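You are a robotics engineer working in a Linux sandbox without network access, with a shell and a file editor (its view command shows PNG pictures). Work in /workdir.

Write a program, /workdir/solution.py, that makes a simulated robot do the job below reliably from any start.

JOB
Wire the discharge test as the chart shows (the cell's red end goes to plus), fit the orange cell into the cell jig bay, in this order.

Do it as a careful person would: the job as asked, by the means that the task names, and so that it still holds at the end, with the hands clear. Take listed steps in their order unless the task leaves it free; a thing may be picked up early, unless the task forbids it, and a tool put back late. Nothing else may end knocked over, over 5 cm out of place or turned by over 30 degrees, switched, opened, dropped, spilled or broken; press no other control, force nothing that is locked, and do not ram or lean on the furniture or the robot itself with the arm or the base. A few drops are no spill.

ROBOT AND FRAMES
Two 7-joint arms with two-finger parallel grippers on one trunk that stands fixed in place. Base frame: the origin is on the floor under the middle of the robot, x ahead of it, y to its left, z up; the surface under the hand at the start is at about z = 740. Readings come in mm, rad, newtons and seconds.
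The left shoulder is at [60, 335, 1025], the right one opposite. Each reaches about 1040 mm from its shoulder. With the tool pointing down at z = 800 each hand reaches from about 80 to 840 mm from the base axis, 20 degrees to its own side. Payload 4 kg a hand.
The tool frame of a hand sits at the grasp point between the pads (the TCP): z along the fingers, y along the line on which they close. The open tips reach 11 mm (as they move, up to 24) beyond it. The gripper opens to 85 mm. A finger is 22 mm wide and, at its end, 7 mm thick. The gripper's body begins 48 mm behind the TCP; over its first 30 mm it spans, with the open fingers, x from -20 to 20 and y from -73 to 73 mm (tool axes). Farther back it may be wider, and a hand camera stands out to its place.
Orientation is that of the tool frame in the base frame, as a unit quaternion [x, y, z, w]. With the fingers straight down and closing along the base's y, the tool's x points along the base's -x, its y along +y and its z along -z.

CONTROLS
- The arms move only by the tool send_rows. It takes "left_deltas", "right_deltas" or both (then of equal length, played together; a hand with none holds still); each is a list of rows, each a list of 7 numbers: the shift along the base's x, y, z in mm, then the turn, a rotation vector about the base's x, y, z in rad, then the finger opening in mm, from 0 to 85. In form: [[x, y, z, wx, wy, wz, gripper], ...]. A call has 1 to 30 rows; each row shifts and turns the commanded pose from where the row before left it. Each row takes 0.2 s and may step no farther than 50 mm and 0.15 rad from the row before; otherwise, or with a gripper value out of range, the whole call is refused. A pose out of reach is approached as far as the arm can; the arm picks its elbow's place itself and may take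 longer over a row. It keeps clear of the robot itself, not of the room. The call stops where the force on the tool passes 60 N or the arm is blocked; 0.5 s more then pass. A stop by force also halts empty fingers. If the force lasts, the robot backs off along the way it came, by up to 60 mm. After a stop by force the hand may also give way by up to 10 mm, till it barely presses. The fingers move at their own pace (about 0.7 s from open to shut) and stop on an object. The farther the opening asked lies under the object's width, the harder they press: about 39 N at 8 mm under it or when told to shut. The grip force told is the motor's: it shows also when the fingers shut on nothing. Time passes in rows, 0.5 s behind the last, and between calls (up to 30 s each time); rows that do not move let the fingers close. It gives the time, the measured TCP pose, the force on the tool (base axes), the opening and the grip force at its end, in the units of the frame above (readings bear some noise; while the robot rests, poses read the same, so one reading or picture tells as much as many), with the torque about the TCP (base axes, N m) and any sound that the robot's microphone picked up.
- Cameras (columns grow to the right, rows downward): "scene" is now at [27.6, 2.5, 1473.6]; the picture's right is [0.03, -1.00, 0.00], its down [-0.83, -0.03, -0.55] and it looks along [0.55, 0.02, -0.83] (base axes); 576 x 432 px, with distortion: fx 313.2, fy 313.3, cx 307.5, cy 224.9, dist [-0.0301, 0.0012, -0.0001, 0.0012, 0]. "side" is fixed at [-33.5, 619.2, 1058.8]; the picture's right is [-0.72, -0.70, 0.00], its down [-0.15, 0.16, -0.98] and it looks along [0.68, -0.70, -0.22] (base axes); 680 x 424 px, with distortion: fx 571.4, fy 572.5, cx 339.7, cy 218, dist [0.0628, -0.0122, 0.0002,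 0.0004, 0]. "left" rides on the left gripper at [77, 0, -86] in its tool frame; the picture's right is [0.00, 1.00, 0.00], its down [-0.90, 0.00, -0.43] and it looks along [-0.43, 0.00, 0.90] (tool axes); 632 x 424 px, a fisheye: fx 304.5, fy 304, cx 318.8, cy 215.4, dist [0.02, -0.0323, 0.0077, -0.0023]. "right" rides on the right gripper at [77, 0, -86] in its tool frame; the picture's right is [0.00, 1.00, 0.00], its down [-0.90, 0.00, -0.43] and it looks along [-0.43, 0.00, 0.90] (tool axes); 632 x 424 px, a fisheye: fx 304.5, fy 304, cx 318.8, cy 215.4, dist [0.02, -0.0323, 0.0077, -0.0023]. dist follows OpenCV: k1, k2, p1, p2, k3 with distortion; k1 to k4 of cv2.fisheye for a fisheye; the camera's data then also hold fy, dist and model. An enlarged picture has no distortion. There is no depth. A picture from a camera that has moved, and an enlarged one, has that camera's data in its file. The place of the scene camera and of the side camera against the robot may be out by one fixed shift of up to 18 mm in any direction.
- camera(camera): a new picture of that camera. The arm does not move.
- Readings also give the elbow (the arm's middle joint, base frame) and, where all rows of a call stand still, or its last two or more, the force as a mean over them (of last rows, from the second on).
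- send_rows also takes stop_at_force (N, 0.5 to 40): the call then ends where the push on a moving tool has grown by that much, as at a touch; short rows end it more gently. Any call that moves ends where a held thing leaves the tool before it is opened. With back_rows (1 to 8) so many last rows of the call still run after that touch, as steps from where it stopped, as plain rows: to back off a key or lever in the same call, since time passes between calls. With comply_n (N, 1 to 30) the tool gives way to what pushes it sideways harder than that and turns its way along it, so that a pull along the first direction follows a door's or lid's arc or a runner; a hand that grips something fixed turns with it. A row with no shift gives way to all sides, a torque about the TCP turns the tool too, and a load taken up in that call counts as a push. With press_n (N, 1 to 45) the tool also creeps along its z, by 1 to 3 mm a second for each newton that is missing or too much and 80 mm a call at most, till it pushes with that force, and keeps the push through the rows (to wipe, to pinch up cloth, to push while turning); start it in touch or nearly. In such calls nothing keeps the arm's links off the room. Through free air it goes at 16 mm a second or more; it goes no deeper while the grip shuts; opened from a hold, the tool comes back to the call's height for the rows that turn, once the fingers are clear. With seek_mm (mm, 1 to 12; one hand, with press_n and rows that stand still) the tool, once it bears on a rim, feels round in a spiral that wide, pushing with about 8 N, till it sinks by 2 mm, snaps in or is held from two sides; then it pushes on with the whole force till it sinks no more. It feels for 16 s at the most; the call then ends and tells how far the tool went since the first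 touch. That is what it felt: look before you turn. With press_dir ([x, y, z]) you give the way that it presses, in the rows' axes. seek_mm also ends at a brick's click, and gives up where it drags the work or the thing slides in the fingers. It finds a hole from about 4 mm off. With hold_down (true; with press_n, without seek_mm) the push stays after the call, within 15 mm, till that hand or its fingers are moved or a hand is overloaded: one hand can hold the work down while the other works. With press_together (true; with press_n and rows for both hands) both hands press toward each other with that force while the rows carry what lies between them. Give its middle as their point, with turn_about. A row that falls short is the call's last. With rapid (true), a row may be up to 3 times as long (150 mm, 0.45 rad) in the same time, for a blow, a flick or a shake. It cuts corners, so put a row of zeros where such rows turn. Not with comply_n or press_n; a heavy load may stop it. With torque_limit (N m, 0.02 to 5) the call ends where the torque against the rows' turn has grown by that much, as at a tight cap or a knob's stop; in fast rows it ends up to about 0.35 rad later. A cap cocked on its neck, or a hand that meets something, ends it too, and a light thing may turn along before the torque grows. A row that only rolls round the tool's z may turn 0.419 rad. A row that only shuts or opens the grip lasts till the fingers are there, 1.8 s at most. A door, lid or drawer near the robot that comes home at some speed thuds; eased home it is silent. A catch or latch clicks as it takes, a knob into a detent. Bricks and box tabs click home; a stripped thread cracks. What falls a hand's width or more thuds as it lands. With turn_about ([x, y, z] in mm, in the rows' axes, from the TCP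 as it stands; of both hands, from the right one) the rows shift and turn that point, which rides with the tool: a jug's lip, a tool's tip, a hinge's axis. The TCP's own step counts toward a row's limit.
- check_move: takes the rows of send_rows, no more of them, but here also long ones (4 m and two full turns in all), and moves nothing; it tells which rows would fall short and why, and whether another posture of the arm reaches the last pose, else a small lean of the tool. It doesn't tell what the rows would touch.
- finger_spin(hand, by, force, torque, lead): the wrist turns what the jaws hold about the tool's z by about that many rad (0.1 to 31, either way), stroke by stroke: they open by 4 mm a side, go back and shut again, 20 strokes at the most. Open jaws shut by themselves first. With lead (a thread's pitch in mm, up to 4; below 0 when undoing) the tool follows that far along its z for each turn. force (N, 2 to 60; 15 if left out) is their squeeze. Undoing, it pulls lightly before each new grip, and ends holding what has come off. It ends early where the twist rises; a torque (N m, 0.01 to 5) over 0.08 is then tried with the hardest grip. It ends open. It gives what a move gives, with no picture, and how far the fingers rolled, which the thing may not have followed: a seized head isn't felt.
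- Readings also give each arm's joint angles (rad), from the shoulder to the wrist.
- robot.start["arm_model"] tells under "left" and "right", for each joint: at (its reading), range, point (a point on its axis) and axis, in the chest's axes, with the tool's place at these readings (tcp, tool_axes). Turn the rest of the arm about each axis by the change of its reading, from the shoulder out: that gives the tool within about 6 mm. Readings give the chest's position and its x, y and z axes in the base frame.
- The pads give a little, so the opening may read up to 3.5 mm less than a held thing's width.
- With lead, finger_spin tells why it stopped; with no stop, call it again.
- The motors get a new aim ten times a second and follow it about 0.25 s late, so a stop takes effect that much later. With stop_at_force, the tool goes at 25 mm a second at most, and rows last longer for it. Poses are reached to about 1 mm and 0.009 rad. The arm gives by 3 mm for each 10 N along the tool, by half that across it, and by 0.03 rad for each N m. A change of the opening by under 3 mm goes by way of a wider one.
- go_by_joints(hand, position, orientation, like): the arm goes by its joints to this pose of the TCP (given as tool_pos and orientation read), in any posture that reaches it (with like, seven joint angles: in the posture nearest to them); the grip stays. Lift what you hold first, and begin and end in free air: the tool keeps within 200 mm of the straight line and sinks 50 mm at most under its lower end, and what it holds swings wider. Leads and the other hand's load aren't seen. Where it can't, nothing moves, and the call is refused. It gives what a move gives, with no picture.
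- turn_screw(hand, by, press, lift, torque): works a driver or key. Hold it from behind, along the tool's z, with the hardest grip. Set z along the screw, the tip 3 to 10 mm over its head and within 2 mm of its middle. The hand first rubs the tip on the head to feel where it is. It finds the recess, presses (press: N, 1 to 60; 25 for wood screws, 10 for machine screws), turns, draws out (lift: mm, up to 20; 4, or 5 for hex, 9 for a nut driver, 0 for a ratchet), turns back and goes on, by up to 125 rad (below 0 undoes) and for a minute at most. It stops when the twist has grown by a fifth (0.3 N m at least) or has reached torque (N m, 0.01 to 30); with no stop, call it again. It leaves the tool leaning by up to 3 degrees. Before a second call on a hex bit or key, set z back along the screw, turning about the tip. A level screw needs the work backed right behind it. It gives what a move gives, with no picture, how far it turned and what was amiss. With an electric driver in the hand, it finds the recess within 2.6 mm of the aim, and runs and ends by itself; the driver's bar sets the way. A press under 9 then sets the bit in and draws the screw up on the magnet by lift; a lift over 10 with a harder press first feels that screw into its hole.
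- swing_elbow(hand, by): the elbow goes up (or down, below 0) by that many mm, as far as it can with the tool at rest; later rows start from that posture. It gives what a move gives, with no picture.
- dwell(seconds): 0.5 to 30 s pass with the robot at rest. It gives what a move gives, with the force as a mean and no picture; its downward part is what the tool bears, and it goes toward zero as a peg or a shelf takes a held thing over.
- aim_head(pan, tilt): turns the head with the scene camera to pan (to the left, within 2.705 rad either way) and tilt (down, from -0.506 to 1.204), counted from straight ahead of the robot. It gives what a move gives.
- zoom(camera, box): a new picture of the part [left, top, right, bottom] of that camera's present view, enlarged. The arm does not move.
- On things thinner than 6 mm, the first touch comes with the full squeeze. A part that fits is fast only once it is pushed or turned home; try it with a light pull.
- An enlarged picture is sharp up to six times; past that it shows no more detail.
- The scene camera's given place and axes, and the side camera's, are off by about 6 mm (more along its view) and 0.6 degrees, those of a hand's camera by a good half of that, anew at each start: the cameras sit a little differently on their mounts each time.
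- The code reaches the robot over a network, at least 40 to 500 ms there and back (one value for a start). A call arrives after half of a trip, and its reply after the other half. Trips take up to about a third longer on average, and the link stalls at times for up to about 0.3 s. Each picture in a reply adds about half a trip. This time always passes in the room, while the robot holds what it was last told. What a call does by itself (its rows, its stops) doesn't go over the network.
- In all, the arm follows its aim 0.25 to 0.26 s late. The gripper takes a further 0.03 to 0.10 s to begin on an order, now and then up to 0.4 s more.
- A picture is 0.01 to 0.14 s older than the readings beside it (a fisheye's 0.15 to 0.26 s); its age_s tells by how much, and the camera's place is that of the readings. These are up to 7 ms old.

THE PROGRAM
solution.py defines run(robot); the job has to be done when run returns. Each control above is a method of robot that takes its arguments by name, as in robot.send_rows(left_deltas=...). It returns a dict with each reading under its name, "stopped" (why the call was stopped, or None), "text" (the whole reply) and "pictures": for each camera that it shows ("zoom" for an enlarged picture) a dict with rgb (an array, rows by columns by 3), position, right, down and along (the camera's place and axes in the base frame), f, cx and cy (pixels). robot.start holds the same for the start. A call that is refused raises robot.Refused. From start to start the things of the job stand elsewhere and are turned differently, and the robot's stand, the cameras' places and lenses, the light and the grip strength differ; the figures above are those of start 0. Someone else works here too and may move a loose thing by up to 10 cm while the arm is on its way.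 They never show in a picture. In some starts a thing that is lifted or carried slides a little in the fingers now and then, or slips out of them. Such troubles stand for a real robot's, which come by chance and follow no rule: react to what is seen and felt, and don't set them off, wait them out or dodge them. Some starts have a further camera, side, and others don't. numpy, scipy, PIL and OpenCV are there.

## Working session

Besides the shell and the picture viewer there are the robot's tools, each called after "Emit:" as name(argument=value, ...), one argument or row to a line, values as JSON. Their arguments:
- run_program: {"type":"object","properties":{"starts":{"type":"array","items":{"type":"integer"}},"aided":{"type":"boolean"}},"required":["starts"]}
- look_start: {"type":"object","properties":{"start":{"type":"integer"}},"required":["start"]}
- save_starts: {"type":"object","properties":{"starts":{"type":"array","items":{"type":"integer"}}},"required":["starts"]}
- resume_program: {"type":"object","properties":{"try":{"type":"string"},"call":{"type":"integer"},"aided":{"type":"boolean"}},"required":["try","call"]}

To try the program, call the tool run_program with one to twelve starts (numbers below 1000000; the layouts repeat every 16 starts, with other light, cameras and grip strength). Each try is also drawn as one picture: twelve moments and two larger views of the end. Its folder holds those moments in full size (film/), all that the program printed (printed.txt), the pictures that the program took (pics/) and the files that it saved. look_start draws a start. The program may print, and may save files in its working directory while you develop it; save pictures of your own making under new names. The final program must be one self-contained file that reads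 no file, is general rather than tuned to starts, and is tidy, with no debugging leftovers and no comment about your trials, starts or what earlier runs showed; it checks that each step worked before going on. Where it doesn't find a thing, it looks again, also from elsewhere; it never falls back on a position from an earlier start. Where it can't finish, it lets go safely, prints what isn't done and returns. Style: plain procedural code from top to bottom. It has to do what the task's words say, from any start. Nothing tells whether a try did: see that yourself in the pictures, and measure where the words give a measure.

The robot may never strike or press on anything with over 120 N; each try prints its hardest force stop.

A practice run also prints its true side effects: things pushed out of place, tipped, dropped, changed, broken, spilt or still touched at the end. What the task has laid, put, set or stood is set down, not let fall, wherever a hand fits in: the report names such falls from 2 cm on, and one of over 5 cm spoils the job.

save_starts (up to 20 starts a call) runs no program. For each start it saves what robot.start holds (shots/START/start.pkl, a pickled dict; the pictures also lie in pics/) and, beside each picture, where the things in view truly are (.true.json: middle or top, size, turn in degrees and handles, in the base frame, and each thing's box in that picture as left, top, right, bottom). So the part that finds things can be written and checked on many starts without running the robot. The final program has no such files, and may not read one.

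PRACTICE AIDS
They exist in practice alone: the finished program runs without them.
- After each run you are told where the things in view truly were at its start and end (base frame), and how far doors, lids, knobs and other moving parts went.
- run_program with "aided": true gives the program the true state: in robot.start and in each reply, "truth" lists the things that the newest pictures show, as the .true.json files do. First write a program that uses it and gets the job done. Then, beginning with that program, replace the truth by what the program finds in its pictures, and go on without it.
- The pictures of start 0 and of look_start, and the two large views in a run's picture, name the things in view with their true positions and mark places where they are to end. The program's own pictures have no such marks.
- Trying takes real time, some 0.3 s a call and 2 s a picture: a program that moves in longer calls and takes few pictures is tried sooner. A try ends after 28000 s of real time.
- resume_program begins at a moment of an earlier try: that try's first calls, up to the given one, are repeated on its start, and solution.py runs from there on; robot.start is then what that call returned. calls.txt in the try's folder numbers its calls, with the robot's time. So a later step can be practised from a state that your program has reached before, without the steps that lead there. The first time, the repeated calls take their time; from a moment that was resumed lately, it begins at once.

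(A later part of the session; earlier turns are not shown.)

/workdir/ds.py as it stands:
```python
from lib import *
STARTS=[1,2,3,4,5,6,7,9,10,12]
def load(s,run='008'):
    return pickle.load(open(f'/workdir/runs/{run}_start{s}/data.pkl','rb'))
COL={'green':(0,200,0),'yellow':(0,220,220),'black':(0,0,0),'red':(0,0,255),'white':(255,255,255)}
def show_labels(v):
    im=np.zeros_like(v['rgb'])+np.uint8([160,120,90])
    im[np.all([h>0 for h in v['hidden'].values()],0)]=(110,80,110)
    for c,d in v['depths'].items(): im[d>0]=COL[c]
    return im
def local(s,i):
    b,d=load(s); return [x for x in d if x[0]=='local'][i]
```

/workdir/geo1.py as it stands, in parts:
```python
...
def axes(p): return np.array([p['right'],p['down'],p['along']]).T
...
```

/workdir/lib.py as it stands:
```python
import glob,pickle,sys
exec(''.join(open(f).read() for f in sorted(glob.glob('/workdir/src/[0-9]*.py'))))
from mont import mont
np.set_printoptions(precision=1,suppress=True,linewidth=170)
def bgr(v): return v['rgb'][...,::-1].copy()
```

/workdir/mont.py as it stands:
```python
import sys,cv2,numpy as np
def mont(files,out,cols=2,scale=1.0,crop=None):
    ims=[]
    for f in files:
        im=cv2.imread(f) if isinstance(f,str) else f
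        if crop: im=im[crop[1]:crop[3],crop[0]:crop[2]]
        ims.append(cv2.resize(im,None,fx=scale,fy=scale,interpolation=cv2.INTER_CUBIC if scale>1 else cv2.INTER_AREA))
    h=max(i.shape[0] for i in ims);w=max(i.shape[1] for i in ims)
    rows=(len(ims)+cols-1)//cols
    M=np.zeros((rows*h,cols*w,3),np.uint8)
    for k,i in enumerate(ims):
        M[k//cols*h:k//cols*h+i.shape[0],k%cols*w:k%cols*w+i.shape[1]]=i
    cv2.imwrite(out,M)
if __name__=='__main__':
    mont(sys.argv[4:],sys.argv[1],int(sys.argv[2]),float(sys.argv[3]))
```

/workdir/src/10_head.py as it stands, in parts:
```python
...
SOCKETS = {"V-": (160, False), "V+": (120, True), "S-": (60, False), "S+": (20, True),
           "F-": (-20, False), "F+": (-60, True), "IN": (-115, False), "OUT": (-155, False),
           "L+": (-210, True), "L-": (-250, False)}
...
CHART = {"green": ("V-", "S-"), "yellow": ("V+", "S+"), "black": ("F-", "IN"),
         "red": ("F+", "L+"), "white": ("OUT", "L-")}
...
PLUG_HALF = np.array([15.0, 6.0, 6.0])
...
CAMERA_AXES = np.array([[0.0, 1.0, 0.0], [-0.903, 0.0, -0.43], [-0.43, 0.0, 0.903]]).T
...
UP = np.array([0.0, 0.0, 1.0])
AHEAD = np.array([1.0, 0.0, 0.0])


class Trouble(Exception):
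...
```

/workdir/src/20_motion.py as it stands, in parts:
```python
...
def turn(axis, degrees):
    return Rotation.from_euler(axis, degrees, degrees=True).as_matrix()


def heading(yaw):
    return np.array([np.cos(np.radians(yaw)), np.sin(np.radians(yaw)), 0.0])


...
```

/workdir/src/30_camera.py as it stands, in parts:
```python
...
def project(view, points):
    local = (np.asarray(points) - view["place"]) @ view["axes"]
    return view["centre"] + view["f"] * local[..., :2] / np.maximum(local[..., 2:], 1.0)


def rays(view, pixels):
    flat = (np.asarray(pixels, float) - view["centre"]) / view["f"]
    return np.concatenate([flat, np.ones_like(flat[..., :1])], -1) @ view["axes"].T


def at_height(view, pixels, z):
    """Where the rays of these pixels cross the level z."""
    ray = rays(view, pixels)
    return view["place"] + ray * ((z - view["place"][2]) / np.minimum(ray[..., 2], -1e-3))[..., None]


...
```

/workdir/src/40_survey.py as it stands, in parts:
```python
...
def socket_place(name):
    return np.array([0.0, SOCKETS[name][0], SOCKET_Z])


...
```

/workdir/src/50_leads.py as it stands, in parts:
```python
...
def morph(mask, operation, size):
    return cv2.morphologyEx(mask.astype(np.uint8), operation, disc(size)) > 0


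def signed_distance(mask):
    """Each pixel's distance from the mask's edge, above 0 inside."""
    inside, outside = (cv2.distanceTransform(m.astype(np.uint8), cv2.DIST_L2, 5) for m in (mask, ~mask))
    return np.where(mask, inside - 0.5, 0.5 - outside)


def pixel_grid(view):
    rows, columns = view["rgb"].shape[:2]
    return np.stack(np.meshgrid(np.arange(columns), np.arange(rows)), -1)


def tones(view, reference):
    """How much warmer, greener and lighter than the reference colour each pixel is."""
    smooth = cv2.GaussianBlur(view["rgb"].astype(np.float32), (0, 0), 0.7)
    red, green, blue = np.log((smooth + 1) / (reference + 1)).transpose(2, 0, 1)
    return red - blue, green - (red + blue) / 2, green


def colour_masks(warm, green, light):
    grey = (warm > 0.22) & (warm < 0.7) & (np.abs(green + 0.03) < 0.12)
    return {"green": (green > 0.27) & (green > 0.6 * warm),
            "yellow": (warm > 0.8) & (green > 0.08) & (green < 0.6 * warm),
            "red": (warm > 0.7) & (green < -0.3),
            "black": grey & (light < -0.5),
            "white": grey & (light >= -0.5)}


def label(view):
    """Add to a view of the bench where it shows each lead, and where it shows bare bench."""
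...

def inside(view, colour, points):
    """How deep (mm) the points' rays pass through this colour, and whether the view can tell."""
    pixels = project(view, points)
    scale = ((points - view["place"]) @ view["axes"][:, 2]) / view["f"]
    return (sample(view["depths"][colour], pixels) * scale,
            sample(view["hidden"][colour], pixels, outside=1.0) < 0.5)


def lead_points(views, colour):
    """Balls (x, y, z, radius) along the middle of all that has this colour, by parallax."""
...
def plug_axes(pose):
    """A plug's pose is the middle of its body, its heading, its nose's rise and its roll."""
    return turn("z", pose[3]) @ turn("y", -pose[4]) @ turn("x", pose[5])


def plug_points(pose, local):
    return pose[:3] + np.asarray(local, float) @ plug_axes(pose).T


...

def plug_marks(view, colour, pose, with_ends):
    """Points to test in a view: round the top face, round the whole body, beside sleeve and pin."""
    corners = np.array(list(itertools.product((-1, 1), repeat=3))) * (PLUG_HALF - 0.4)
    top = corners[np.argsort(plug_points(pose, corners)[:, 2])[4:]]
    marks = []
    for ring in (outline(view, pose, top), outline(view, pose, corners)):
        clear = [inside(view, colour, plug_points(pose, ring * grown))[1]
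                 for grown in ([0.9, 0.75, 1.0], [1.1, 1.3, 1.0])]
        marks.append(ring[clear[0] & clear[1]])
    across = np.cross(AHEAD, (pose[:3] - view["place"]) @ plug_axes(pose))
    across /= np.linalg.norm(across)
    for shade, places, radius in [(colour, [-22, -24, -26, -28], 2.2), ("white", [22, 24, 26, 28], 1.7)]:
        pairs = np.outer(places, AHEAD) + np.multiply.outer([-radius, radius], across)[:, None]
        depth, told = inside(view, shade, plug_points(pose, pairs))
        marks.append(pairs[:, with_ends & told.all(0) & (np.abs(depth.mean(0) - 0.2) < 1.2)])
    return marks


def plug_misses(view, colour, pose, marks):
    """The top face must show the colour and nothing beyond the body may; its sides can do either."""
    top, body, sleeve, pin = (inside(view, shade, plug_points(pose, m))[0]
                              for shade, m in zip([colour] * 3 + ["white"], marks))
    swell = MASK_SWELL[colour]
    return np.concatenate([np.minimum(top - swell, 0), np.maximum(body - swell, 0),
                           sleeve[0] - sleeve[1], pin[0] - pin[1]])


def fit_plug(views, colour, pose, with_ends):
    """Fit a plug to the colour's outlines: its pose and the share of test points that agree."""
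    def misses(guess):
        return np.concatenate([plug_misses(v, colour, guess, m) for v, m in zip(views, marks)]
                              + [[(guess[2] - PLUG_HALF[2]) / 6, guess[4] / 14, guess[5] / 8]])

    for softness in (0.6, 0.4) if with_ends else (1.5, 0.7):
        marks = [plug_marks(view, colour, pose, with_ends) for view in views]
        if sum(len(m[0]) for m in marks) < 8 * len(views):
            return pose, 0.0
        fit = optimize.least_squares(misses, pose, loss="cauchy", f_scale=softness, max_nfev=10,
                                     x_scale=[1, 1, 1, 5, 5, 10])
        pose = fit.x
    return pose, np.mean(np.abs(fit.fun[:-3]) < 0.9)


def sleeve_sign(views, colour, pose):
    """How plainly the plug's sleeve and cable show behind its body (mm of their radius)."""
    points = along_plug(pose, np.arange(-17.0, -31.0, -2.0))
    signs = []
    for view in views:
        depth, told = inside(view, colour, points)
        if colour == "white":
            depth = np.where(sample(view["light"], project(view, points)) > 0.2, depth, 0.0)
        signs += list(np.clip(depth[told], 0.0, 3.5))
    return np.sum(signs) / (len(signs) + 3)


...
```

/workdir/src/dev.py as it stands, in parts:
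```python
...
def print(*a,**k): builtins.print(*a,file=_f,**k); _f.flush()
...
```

```bash
cd /workdir && cat > c3.py <<'E'
from ds import *
ims=[]
for s,i in ((1,8),(7,9),(12,9),(6,9)):
    x=local(s,i); col=x[4]
    c,y,t=min(x[3][col],key=lambda t:np.linalg.norm(t[0]-x[5])); pose=np.r_[c-heading(y)*8,y,t-90,0]
    if s==1: pose[:3]=[-80,-214,6]
    for v in x[2]:
        label(v); q=project(v,pose[:3]).astype(int)
        for im in (bgr(v),show_labels(v)):
            im=cv2.resize(im[max(q[1]-105,0):q[1]+105,max(q[0]-75,0):q[0]+75],None,fx=2,fy=2,interpolation=cv2.INTER_CUBIC)
            ims.append(im)
mont(ims,'v/a.png',6,1)
E
python3 c3.py
```

```text
(no output)
```

View /workdir/v/a.png

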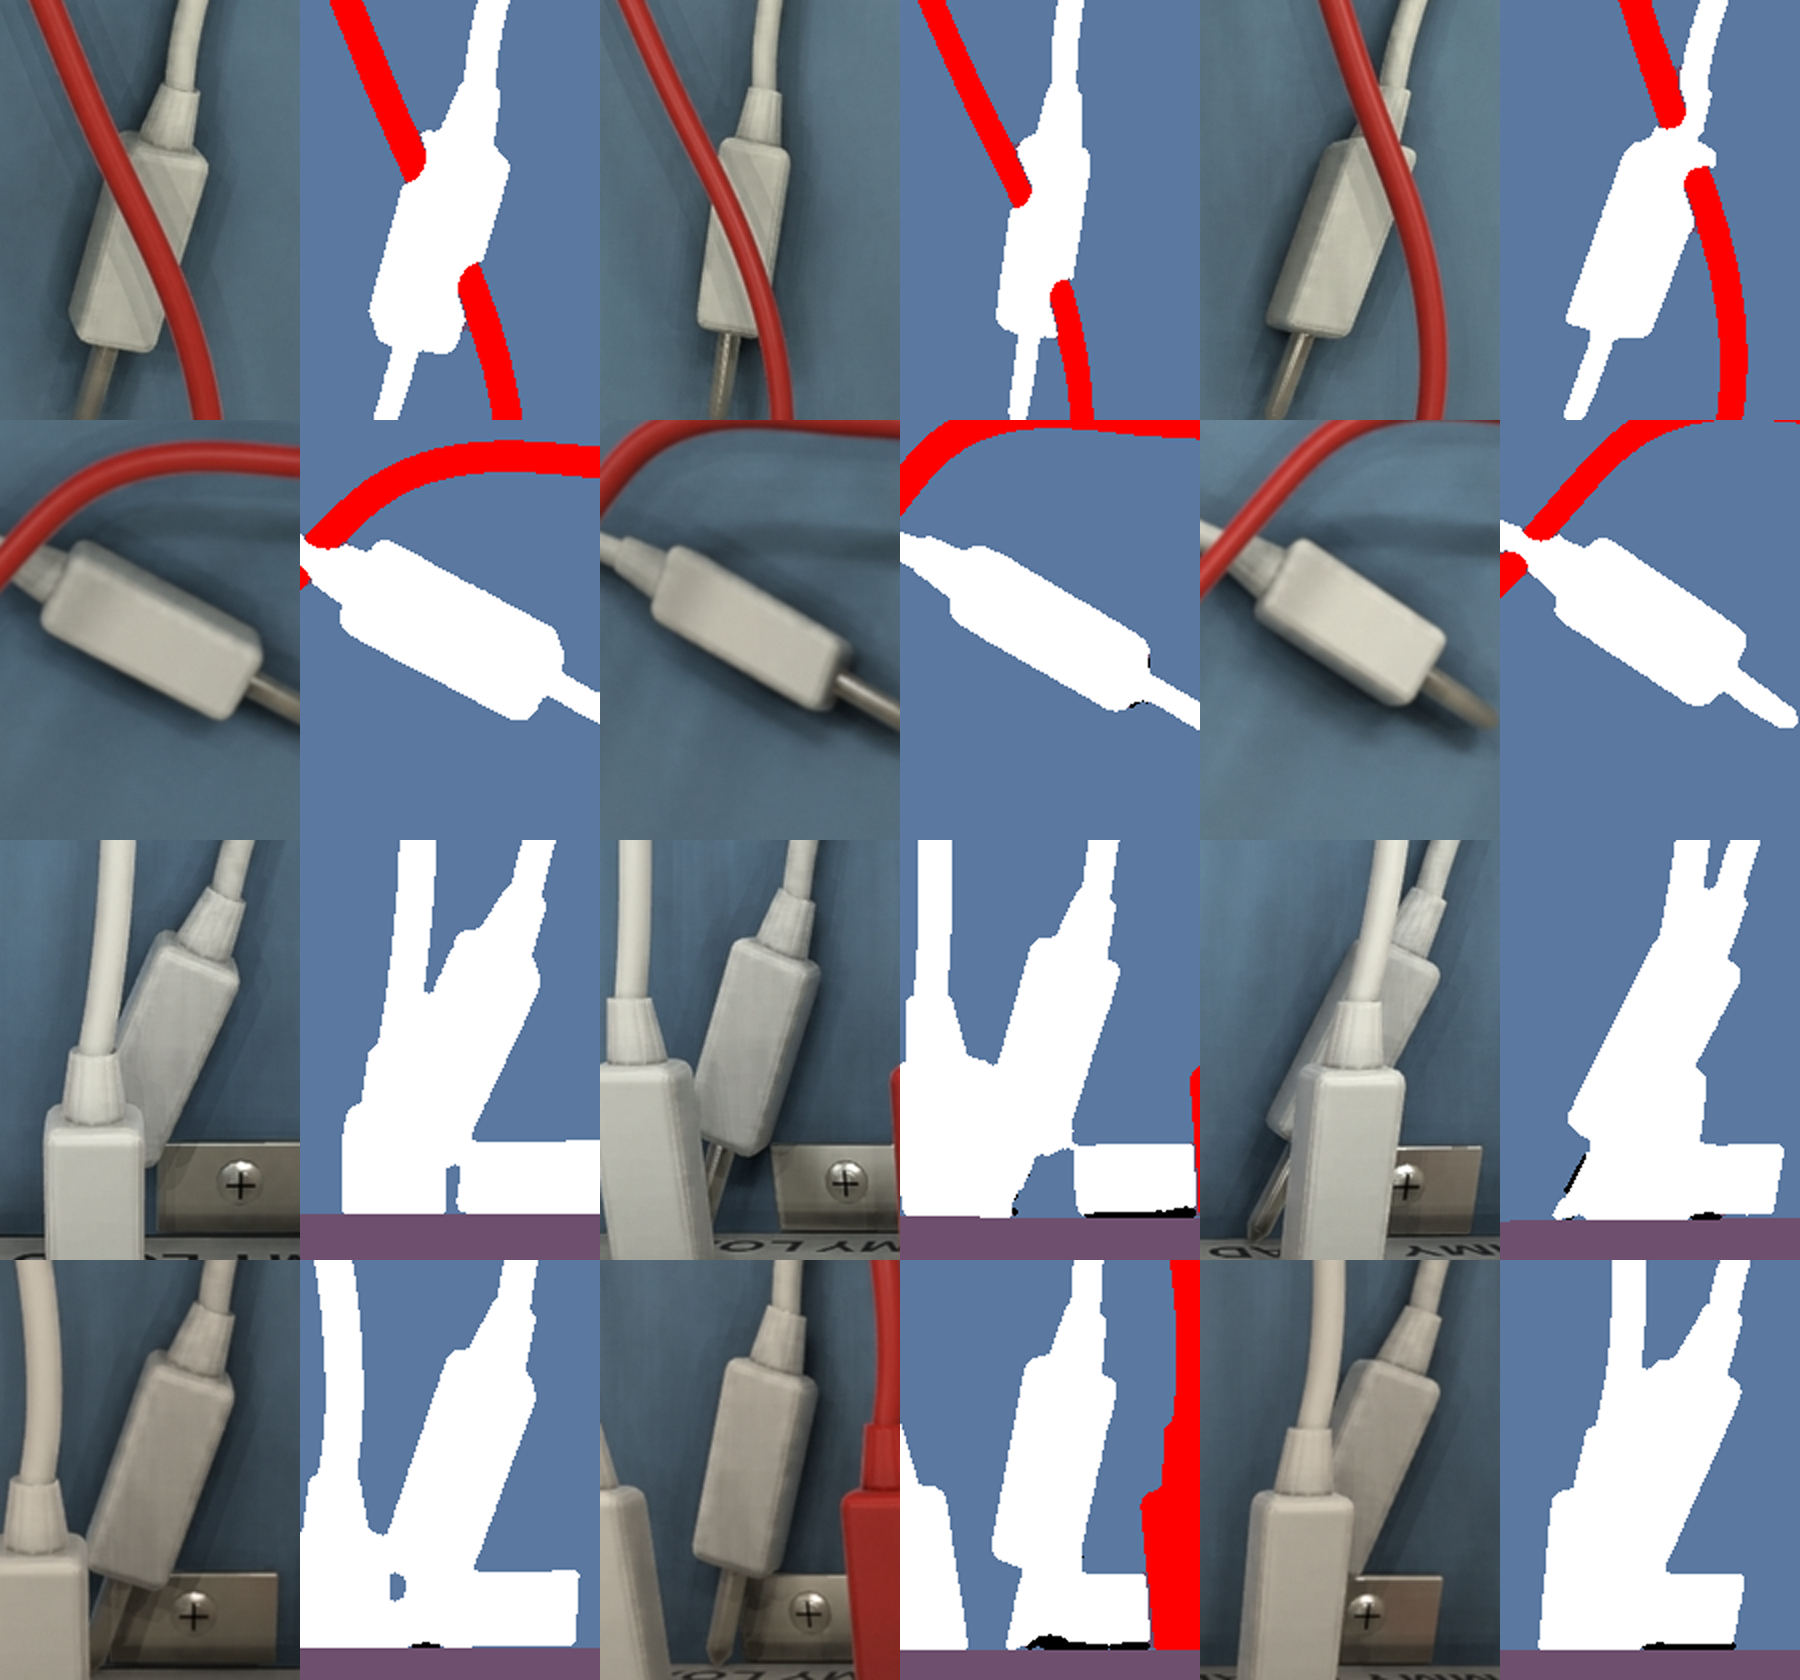

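```bash
cd /workdir && python3 - <<'E'
s=open('src/50_leads.py').read()
a=s.index('def colour_masks'); b=s.index('def inside(')
s=s[:a]+'''def colour_masks(warm, green, light, millimetre):
    grey = (warm > 0.22) & (warm < 0.7) & (np.abs(green + 0.03) < 0.12)
    bright = morph(grey & (light > 0.3), cv2.MORPH_OPEN, max(2.2 * millimetre, 3))
    white = grey & (light > -0.4) & morph(bright, cv2.MORPH_DILATE, 4 * millimetre)
    return {"green": (green > 0.27) & (green > 0.6 * warm),
            "yellow": (warm > 0.8) & (green > 0.08) & (green < 0.6 * warm),
            "red": (warm > 0.7) & (green < -0.3),
            "black": grey & (light < -0.45),
            "white": white,
            "metal": grey & (light >= -0.45) & ~white}


def seated_pose(socket):
    return np.r_[socket_place(socket) - PLUG_HALF[0] * AHEAD, 0.0, 0.0, 0.0]


def label(view, wired=()):
    """Add to a view of the bench where it shows each colour, and where it cannot tell."""
    pixels = pixel_grid(view)
    x, y, _ = at_height(view, pixels, 0.0).transpose(2, 0, 1)
    in_tool = rays(view, pixels) @ view["axes"] @ CAMERA_AXES.T
    open_bench = (x < -1.5) & (-in_tool[..., 0] < 0.64 * in_tool[..., 2])
    millimetre = view["f"] / view["place"][2]
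    middle = open_bench & (x > -220) & (np.abs(y + 30) < 300)
    warm, green, light = tones(view, np.median(view["rgb"][middle], 0))
    bare = (np.abs(warm) < 0.16) & (np.abs(green) < 0.1) & (light > -0.6) & open_bench
    spread = morph(bare, cv2.MORPH_OPEN, 7 * millimetre).astype(np.float32)
    around = [cv2.blur(image, (int(50 * millimetre),) * 2) for image in (spread * light, spread)]
    light = light - around[0] / (around[1] + 0.02)
    seen = np.zeros(bare.shape, np.uint8)
    cv2.fillConvexPoly(seen, cv2.convexHull(cv2.findNonZero(spread)), 1)
    for socket in wired:
        corners = project(view, plug_points(seated_pose(socket), CORNERS * (PLUG_HALF + 1)))
        cv2.fillConvexPoly(seen, cv2.convexHull(corners.astype(np.int32)), 0)
    seen = (seen > 0) & open_bench
    masks = {c: morph(m & seen, cv2.MORPH_OPEN, 3)
             for c, m in colour_masks(warm, green, light, millimetre).items()}
    anything = morph(sum(masks.values()) > 0, cv2.MORPH_CLOSE, 5)
    view["depths"], view["hidden"] = {}, {}
    for colour, mask in masks.items():
        mask = mask | (morph(mask, cv2.MORPH_CLOSE, 7 * millimetre) & anything)
        view["depths"][colour] = signed_distance(mask)
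        view["hidden"][colour] = (~seen | (anything & ~mask)).astype(np.float32)
    return view


'''+s[b:]
s=s.replace('''    corners = np.array(list(itertools.product((-1, 1), repeat=3))) * (PLUG_HALF - 0.4)''','''    corners = CORNERS * (PLUG_HALF - 0.4)''')
s=s.replace('("white", [22','("metal", [22').replace('[colour] * 3 + ["white"]','[colour] * 3 + ["metal"]')
s=s.replace('def plug_marks(view, colour, pose, with_ends)','def plug_marks(view, colour, pose)').replace('with_ends & told','told')
s=s.replace('def fit_plug(views, colour, pose, with_ends)','def fit_plug(views, colour, pose)').replace('(0.6, 0.4) if with_ends else (1.5, 0.7)','(1.2, 0.6, 0.4)').replace('pose, with_ends)','pose)')
s=s[:s.index('def sleeve_sign')]
s+='''def plug_pattern(yaw):
    """Weights on a 1 mm grid: above 0 where a plug shows its colour from above, below 0 around."""
    x, y = np.mgrid[-34:35, -34:35]
    along, across = (np.stack([x, y, 0 * x], -1) @ turn("z", yaw))[..., :2].transpose(2, 0, 1)
    across = np.abs(across)
    parts = [(0.42, -14, 14, 0, 5), (0.13, -31, -16, 0, 1.6), (-0.17, -14, 14, 8.5, 11.5),
             (-0.13, -29, -21, 5, 8), (-0.15, 18, 27, 0, 6)]
    pattern = np.zeros(x.shape, np.float32)
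    for weight, rear, front, near, far in parts:
        part = (along >= rear) & (along <= front) & (across >= near) & (across <= far)
        pattern += weight * part / part.sum()
    return pattern


def plug_seeds(views, colour):
    """Rough poses, with their scores, at which the views together show a plug's pattern."""
    grid = np.stack(np.meshgrid(np.arange(-280.0, 30), np.arange(-420.0, 380), [8.0], indexing="ij"), -1)[:, :, 0]
    votes, voters = np.zeros((2, *grid.shape[:2]), np.float32)
    for view in views:
        depth, told = inside(view, colour, grid)
        votes += np.clip(depth + 0.5, -1, 1) * told
        voters += told
    shown = (votes / np.maximum(voters, 1.2)).astype(np.float32)
    yaws = np.arange(-180.0, 180.0, 12.0)
    scores = np.array([cv2.filter2D(shown, -1, plug_pattern(yaw), borderType=cv2.BORDER_CONSTANT)
                       for yaw in yaws])
    best = scores.max(0)
    peaks = np.argwhere((best == ndimage.maximum_filter(best, 15)) & (best > 0.52))
    seeds = [(best[i, j], np.r_[grid[i, j, :2], PLUG_HALF[2], yaws[scores[:, i, j].argmax()], 0.0, 0.0])
             for i, j in peaks]
    return sorted(seeds, key=lambda seed: -seed[0])[:5]


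def find_plugs(views, colour):
    """The poses of the loose plugs of this colour, the plainest first."""
    plugs = []
    for score, seed in plug_seeds(views, colour):
        pose, share = fit_plug(views, colour, seed)
        DBG.append((score, share, pose))
        if (share > 0.7 and score + share > 1.4 and np.abs(pose[4:]).max() < 50 and 2 < pose[2] < 26
                and all(np.linalg.norm(other[:3] - pose[:3]) > 11 for other in plugs)):
            plugs.append(pose)
    return plugs
'''
open('src/50_leads.py','w').write(s)
s=open('src/10_head.py').read()
s=s.replace('''AHEAD = np.array([1.0, 0.0, 0.0])
''','''AHEAD = np.array([1.0, 0.0, 0.0])
CORNERS = np.array(list(itertools.product((-1, 1), repeat=3)))
''')
open('src/10_head.py','w').write(s)
E
sed -i "s/'white':(255,255,255)}/'white':(255,255,255),'metal':(128,128,128)}/" ds.py
cat >> ds.py <<'E'
import lib
DBG=lib.DBG=[]
def wired_of(T): return [n for n in SOCKETS for P in T.values() for c,_,_ in P if np.linalg.norm(c-socket_place(n)+AHEAD*7)<9]
E
cat > c2.py <<'E'
from ds import *
import time
E=[];t0=time.time();n=0;G=[];B=[]
for s in [int(a) for a in sys.argv[1:]]:
    b,d=load(s)
    for i,x in enumerate([x for x in d if x[0]=='local']):
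        vs=[label(v,wired_of(x[3])) for v in x[2]]; col=x[4]; n+=1; DBG.clear()
        P=find_plugs(vs,col)
        T=[(c-heading(y)*8,y,t) for c,y,t in x[3][col] if c[2]<25]
        tg=x[5]
        msg=[]
        for sc,sh,p in DBG:
            c,y,t=min(T,key=lambda t:np.linalg.norm(t[0]-p[:3]))
            e=np.r_[(p[:3]-c)@turn('z',y),(p[3]-y+180)%360-180,p[4]-(t-90),p[5]]
            bad=np.abs(e[:3]).max()>2.5 or abs(e[3])>3 or abs(e[4])>4 or abs(e[5])>8
            if not bad: E.append(np.r_[e,list(CHART).index(col),sc*10,sh*10])
            if bad or sc+sh<1.55: msg.append(('ERR' if bad else 'low',any(p is q for q in P),'%.2f %.2f'%(sc,sh),p,e))
        if not any(np.linalg.norm(p[:3]-tg)<15 for p in P): msg.append(('MISSED',tg))
        for m in msg: print(s,i,col,*m)
E=np.array(E)
for k,c in enumerate(CHART): print(c,np.median(E[E[:,6]==k],0),np.std(E[E[:,6]==k],0))
print(len(E),np.median(E,0),np.percentile(np.abs(E),90,axis=0),(time.time()-t0)/n)
E
(python3 c2.py 1 2 3 4 5 > v/o1.txt 2>&1 &  python3 c2.py 6 7 9 10 12 > v/o2.txt 2>&1; wait); cat v/o1.txt v/o2.txt
```

```text
2 1 green ERR False 0.53 0.67 [-179.   131.     5.3  139.1    0.7    4.1] [-45.5  13.8  -0.  149.    0.7   4.1]
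2 7 red ERR True 0.94 0.91 [-50.6 -80.1   7.   28.8   3.   -3.8] [-0.1 -0.1 -0.   2.6 13.  -3.8]
2 8 white ERR True 0.52 1.00 [-179.4 -131.6    5.8    3.6   -2.3   -0. ] [-51.6  74.3  -0.2  20.4  -2.3  -0. ]
3 1 green ERR False 0.56 0.84 [-72.1 145.7   8.3  49.6   4.2 -87.6] [-45.9  -2.8   3.3   5.7   4.2 -87.6]
4 3 yellow ERR False 0.65 0.00 [-78. 232.   6.  12.   0.   0.] [ 95.4  63.6   0.6 -38.9   0.    0. ]
green [ 0.7 -0.  -0.  -0.2  0.5  0.2  0.   9.3  9.6] [0.6 0.7 0.4 0.7 0.7 1.5 0.  0.2 0.2]
yellow [ 0.6  0.1 -0.3  0.3  0.9 -0.2  1.   9.4  9.7] [0.5 0.7 0.6 0.6 0.7 2.  0.  0.2 0.2]
black [ 0.6  0.3 -0.5 -0.3  0.1 -0.7  2.   9.2  9.6] [0.7 0.4 0.5 0.6 0.7 1.4 0.  0.2 0.1]
red [ 0.3  0.2 -1.2  0.2  1.   0.5  3.   9.3  9.6] [0.6 0.6 0.6 0.7 0.5 2.9 0.  0.1 0.1]
white [ 0.4  0.2 -0.3 -0.1  0.4  0.7  4.   9.4  9.5] [0.7 0.4 0.6 0.6 1.3 1.3 0.  0.5 0.2]
75 [ 0.6  0.2 -0.3 -0.1  0.5  0.   2.   9.3  9.6] [1.2 1.1 1.2 1.  1.8 3.2 4.  9.5 9.8] 2.857558054924011
7 8 white ERR False 0.91 0.93 [-121.6 -254.3    8.    31.     1.5 -176.7] [  -0.6    0.6    0.6   -0.8    1.5 -176.7]
7 8 white MISSED [-114.  -250.2    7.4]
9 8 white ERR False 0.73 0.00 [-122. -161.    6.   24.    0.    0.] [-0.7  2.8 -0.2 10.9  0.   0. ]
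9 9 white ERR False 0.52 0.00 [ -64. -271.    6. -180.    0.    0.] [-80.9 -96.7  -0.2 122.9   0.    0. ]
10 9 white ERR True 0.80 0.70 [ -31. -222.    6.    0.    0.    0.] [-0.1  0.6 -0.   8.   0.   0. ]
green [ 0.5 -0.4 -0.3  0.3  1.1 -0.6  0.   9.3  9.6] [0.6 1.1 0.7 0.7 1.1 1.  0.  0.2 0.4]
yellow [ 0.2 -0.8 -0.4  0.7  1.   0.2  1.   9.4  9.5] [0.6 1.3 0.4 0.6 0.7 2.7 0.  0.2 0.3]
black [ 0.1  0.5 -0.3 -0.2  0.4 -0.8  2.   9.1  9.6] [0.8 0.5 0.5 0.4 0.8 1.5 0.  0.3 0.3]
red [-0.   0.2 -0.6  0.2  1.6  0.9  3.   9.4  9.6] [0.5 0.5 0.4 0.6 0.5 2.3 0.  0.2 0.2]
white [-0.2  0.3 -0.2  0.3  0.6  0.1  4.   9.3  9.5] [0.6 0.3 0.6 1.  0.7 1.7 0.  0.6 0.4]
72 [ 0.   0.1 -0.4  0.2  0.9 -0.2  2.   9.3  9.6] [1.2 1.6 1.  1.1 1.8 3.2 4.  9.5 9.8] 2.829851818084717
```

```bash
cd /workdir && python3 - <<'E'
s=open('src/50_leads.py').read()
a=s.index('def fit_plug('); b=s.index('def plug_pattern')
s=s[:a]+'''def settle(misses, guess, nudges, softness):
    """A few short, robust Gauss-Newton steps on misses that are read from pictures."""
    for _ in range(3):
        miss = misses(guess)
        slopes = np.array([misses(guess + n) - misses(guess - n) for n in np.diag(nudges)]).T / 2
        weighted = slopes.T / (1 + (miss / softness) ** 2)
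        step = np.linalg.solve(weighted @ slopes + 0.01 * np.eye(len(nudges)), -weighted @ miss)
        guess = guess + nudges * step / max(1.0, np.abs(step).max() / 6)
    return guess


def fit_plug(views, colour, pose):
    """Fit a plug to the colour's outlines: its pose and the share of test points that agree."""
    def misses(guess):
        return np.concatenate([plug_misses(v, colour, guess, m) for v, m in zip(views, marks)]
                              + [[(guess[2] - PLUG_HALF[2]) / 6, guess[4] / 14, guess[5] / 8]])

    for softness in (1.5, 0.8, 0.5):
        marks = [plug_marks(view, colour, pose) for view in views]
        if sum(len(m[0]) for m in marks) < 7 * len(views):
            return pose, 0.0
        pose = settle(misses, pose, np.array([0.3, 0.3, 0.3, 1.0, 1.5, 2.0]), softness)
    return pose, np.mean(np.abs(misses(pose)[:-3]) < 0.9)


'''+s[b:]
s=s.replace('best > 0.52','best > 0.6')
s=s.replace('''    return pose[:3] + np.asarray(local, float) @ plug_axes(pose).T''','''    return pose[:3] + np.asarray(local, float) @ plug_axes(pose).T''')
s=s.replace('''    return turn("z", pose[3]) @ turn("y", -pose[4]) @ turn("x", pose[5])''','''    return Rotation.from_euler("ZYX", pose[3:6] * [1, -1, 1], degrees=True).as_matrix()''')
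s=s.replace('''    top, body, sleeve, pin = (inside(view, shade, plug_points(pose, m))[0]
                              for shade, m in zip([colour] * 3 + ["metal"], marks))
''','''    axes = plug_axes(pose)
    top, body, sleeve, pin = (inside(view, shade, pose[:3] + m @ axes.T)[0]
                              for shade, m in zip([colour] * 3 + ["metal"], marks))
''')
s=s.replace("(np.abs(depth.mean(0) - 0.2) < 1.2)","(np.abs(depth.mean(0)) < 1.4)")
open('src/50_leads.py','w').write(s)
E
(python3 c2.py 1 2 3 4 5 > v/o1.txt 2>&1 &  python3 c2.py 6 7 9 10 12 > v/o2.txt 2>&1; wait); cat v/o1.txt v/o2.txt
```

```text
4 3 yellow ERR False 0.65 0.00 [-78. 232.   6.  12.   0.   0.] [ 95.4  63.6   0.6 -38.9   0.    0. ]
4 9 white ERR True 0.75 0.86 [ -30.2 -238.1    2.3  -15.1   -7.4    3.2] [-0.9  0.8 -3.4  3.9 -7.4  3.2]
green [ 0.6 -0.  -0.1 -0.3  1.3 -1.3  0.   9.3  9.6] [0.5 0.7 0.5 0.8 0.6 2.4 0.  0.2 0.2]
yellow [ 0.6  0.1 -0.3  0.4  1.6 -0.4  1.   9.4  9.6] [0.5 0.8 0.6 0.6 0.4 2.8 0.  0.2 0.2]
black [ 0.6  0.2 -0.5 -0.3  0.4 -0.9  2.   9.2  9.6] [0.7 0.5 0.5 0.6 0.6 2.7 0.  0.2 0.1]
red [ 0.3  0.2 -1.3  0.1  1.6  0.6  3.   9.3  9.7] [0.6 0.6 0.8 0.6 0.8 2.9 0.  0.1 0.2]
white [ 0.3  0.2 -0.4 -0.2  0.9  0.5  4.   9.4  9.5] [0.6 0.4 0.7 0.6 1.  2.4 0.  0.2 0.2]
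75 [ 0.5  0.2 -0.4 -0.   1.2  0.   2.   9.3  9.6] [1.2 1.1 1.4 1.  1.9 4.1 4.  9.5 9.8] 2.1780435991287233
7 3 yellow ERR True 0.93 0.93 [-53.1  98.1   5.1  27.8   0.7  -3.2] [-0.3 -2.5 -0.2  1.   0.7 -3.2]
9 8 white ERR False 0.73 0.00 [-122. -161.    6.   24.    0.    0.] [-0.7  2.8 -0.2 10.9  0.   0. ]
green [ 0.6 -0.3 -0.3  0.3  1.2 -1.5  0.   9.3  9.6] [0.6 1.1 0.8 0.7 1.  2.4 0.  0.2 0.4]
yellow [ 0.1 -0.8 -0.4  0.5  0.9  0.9  1.   9.4  9.6] [0.7 1.2 0.3 0.8 1.  3.3 0.  0.2 0.3]
black [ 0.   0.4 -0.3 -0.2  0.8 -1.1  2.   9.1  9.6] [0.8 0.5 0.4 0.5 0.7 3.2 0.  0.3 0.3]
red [-0.1  0.2 -0.4  0.2  1.6  0.2  3.   9.4  9.6] [0.6 0.5 0.4 0.6 0.5 2.6 0.  0.2 0.1]
white [-0.   0.3 -0.2  0.2  0.4  0.8  4.   9.2  9.5] [0.5 0.3 0.6 1.  0.8 3.4 0.  0.6 0.3]
73 [ 0.1  0.  -0.3  0.3  1.   0.1  2.   9.3  9.6] [1.2 1.4 1.  1.1 2.  4.8 4.  9.5 9.8] 2.15342800617218
```

```bash
cd /workdir && cat >> ds.py <<'E'
def plan_picture(cloud,centre,half=90,k=3.3):
    n=int(2*half*k); im=np.zeros((n+int(70*k),n,3),np.uint8)+np.uint8([160,120,90])
    P=lambda p:(int((p[1]-centre[1]+half)*k),int((p[0]-centre[0]+half)*k))
    cv2.line(im,P((0,-999)),P((0,999)),(50,50,50),1); cv2.line(im,(0,n),(n,n),(0,0,0),2)
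    allb=[(b,c) for c,B in cloud.items() for b in B]
    for b,c in sorted(allb,key=lambda t:t[0][2]):
        if P(b)[1]<n: cv2.circle(im,P(b),max(1,int(b[3]*k*.35)),COL[c],-1)
        cv2.circle(im,(P(b)[1],int(n+68*k-b[2]*k)),1,COL[c],-1)
    return im,P
E
cat > c5.py <<'E'
from ds import *
import time
ims=[]
for s,i in ((5,3),(5,8),(10,9),(2,7),(12,7),(7,2)):
    x=local(s,i); vs=[label(v,wired_of(x[3])) for v in x[2]]
    t=time.time(); cloud={c:lead_points(vs,c) for c in COL}; print(time.time()-t,[len(b) for b in cloud.values()])
    ims.append(plan_picture(cloud,x[5])[0])
mont(ims,'v/a.png',3,1)
E
python3 c5.py
```

```text
0.2463512420654297 [562, 1262, 418, 0, 33, 451]
0.4068927764892578 [0, 0, 0, 988, 1250, 413]
0.28505873680114746 [0, 0, 24, 606, 1194, 200]
0.31241512298583984 [0, 0, 1459, 667, 28, 249]
0.30934619903564453 [0, 0, 1471, 753, 15, 169]
0.40570497512817383 [993, 1258, 713, 0, 37, 497]
```

View /workdir/v/a.png

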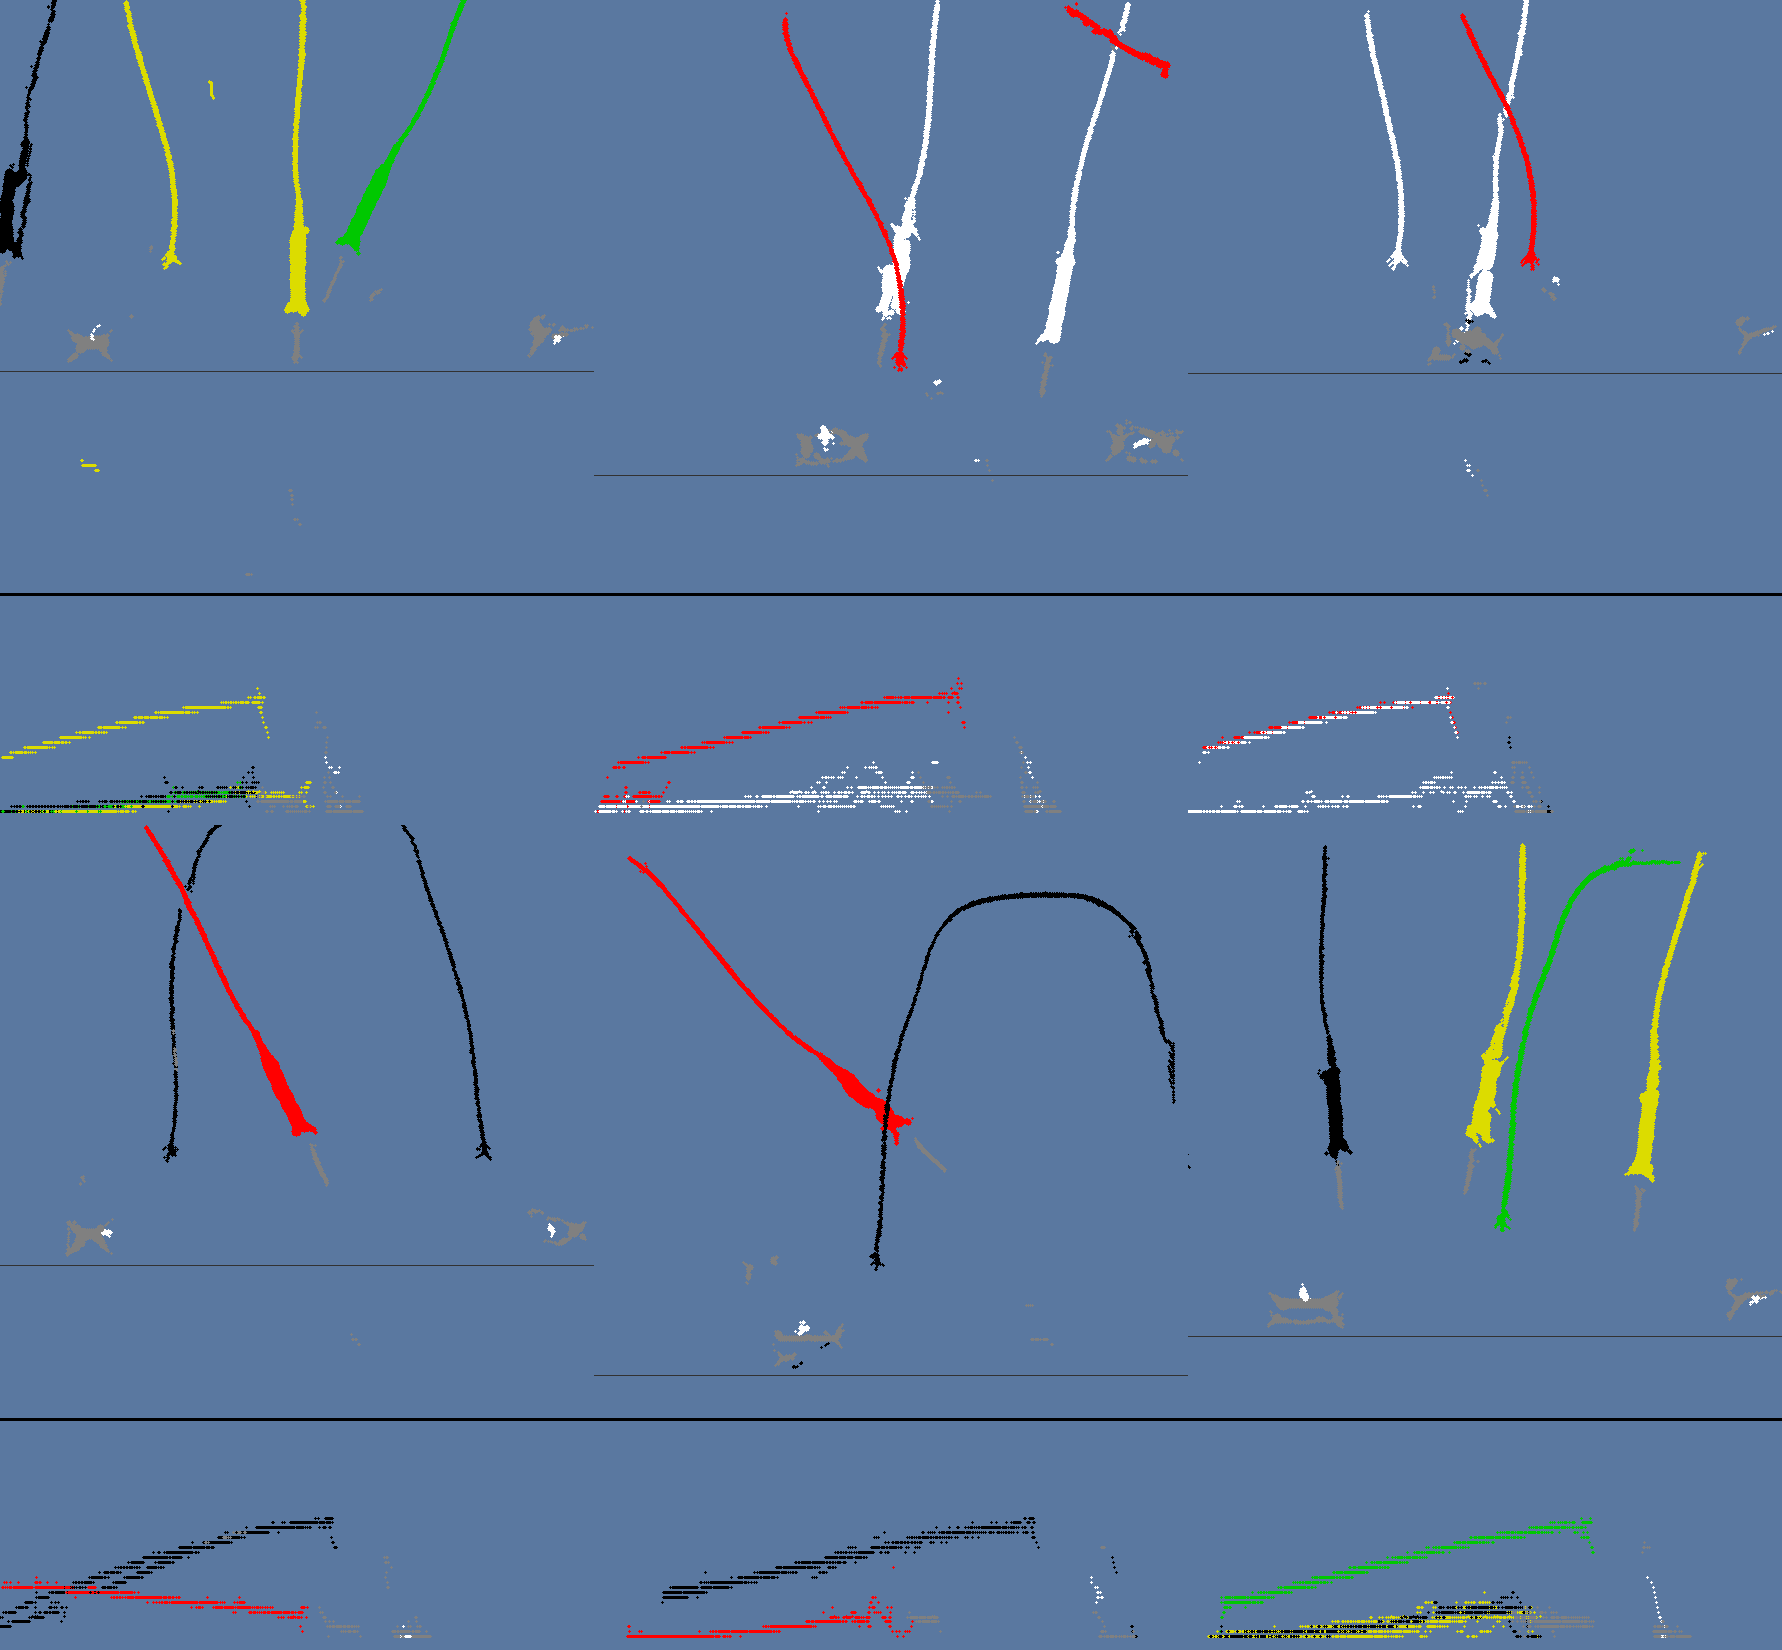

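```bash
cd /workdir && python3 -c "
from ds import *
b,d=load(9)
c=[x for x in d if x[0]=='cell'][0]; y=[x for x in d if x[0]=='bay'][0]
print(c[3]); 
for v in c[2]+y[2]: print(v['place'],v['f'])
b,d=load(3)
y3=[x for x in d if x[0]=='bay'][0]
mont([bgr(v) for v in c[2]+y[2]+y3[2][:1]],'v/a.png',3,1)
for s in STARTS:
    b,d=load(s); print(s,[x for x in d if x[0]=='cell'][0][3])
"; python3 -c "
import json
t=json.load(open('/workdir/shots/9/pics/000_scene.true.json'))
for x in (t if isinstance(t,list) else t['things']): print({k:v for k,v in x.items() if k!='box'})
" | cut -c1-260 | grep -v plug
```

```text
(array([  2.7, 235.9,  13.3]), np.float64(16.7938938451247))
[-73.9 234.9 232.4] 817.6
[-52.1 295.5 233.7] 734.1
[-52.8 175.1 232.6] 729.9
[-21.2  50.4 267.4] 658.5
[-20.5 -51.2 267. ] 657.3
1 (array([-26.7, 245. ,  13.3]), np.float64(16.082613955015375))
2 (array([-71.9, 237.2,  13.3]), np.float64(-7.914154800007793))
3 (array([-168.2,  246.4,   13. ]), np.float64(-14.108317146255644))
4 (array([-97.6, 227.1,  13.4]), np.float64(6.936365629601568))
5 (array([-156.5,  217.4,   13.4]), np.float64(10.971793432673053))
6 (array([-181.8,  218.6,   14.1]), np.float64(3.9365905293969092))
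7 (array([-126.6,  232.2,   13.3]), np.float64(-1.1091236600834975))
9 (array([  2.7, 235.9,  13.3]), np.float64(16.7938938451247))
10 (array([-122.5,  241.4,   13.1]), np.float64(27.941473753873424))
12 (array([-101.1,  222.3,   13.8]), np.float64(4.634872962697045))
{'name': 'green jumper lead', 'centre': [303.0, 101.0, 743.0], 'corners': [[251.0, 99.0, 742.0], [276.0, 59.0, 742.0], [371.0, 110.0, 746.0], [347.0, 153.0, 746.0]], 'top_z': 746.0}
{'name': 'yellow jumper lead', 'centre': [317.0, 24.0, 743.0], 'corners': [[272.0, 47.0, 742.0], [271.0, 5.0, 742.0], [381.0, -1.0, 746.0], [381.0, 49.0, 746.0]], 'top_z': 746.0}
{'name': 'black jumper lead', 'centre': [351.0, -55.0, 743.0], 'corners': [[303.0, -68.0, 742.0], [409.0, -93.0, 746.0], [419.0, -44.0, 746.0], [311.0, -22.0, 742.0]], 'top_z': 746.0}
{'name': 'red jumper lead', 'centre': [359.0, -208.0, 743.0], 'corners': [[310.0, -205.0, 742.0], [324.0, -243.0, 742.0], [428.0, -207.0, 746.0], [408.0, -161.0, 746.0]], 'top_z': 746.0}
{'name': 'white jumper lead', 'centre': [281.0, -245.0, 743.0], 'corners': [[235.0, -222.0, 741.0], [238.0, -268.0, 742.0], [346.0, -270.0, 746.0], [344.0, -221.0, 748.0]], 'top_z': 748.0}
{'name': 'orange cell', 'centre': [502.0, 224.0, 754.0], 'size': [21.0, 21.0, 70.0], 'yaw': -73.0, 'tilt': 90, 'foot_top_z': [742.0, 767.0]}
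```

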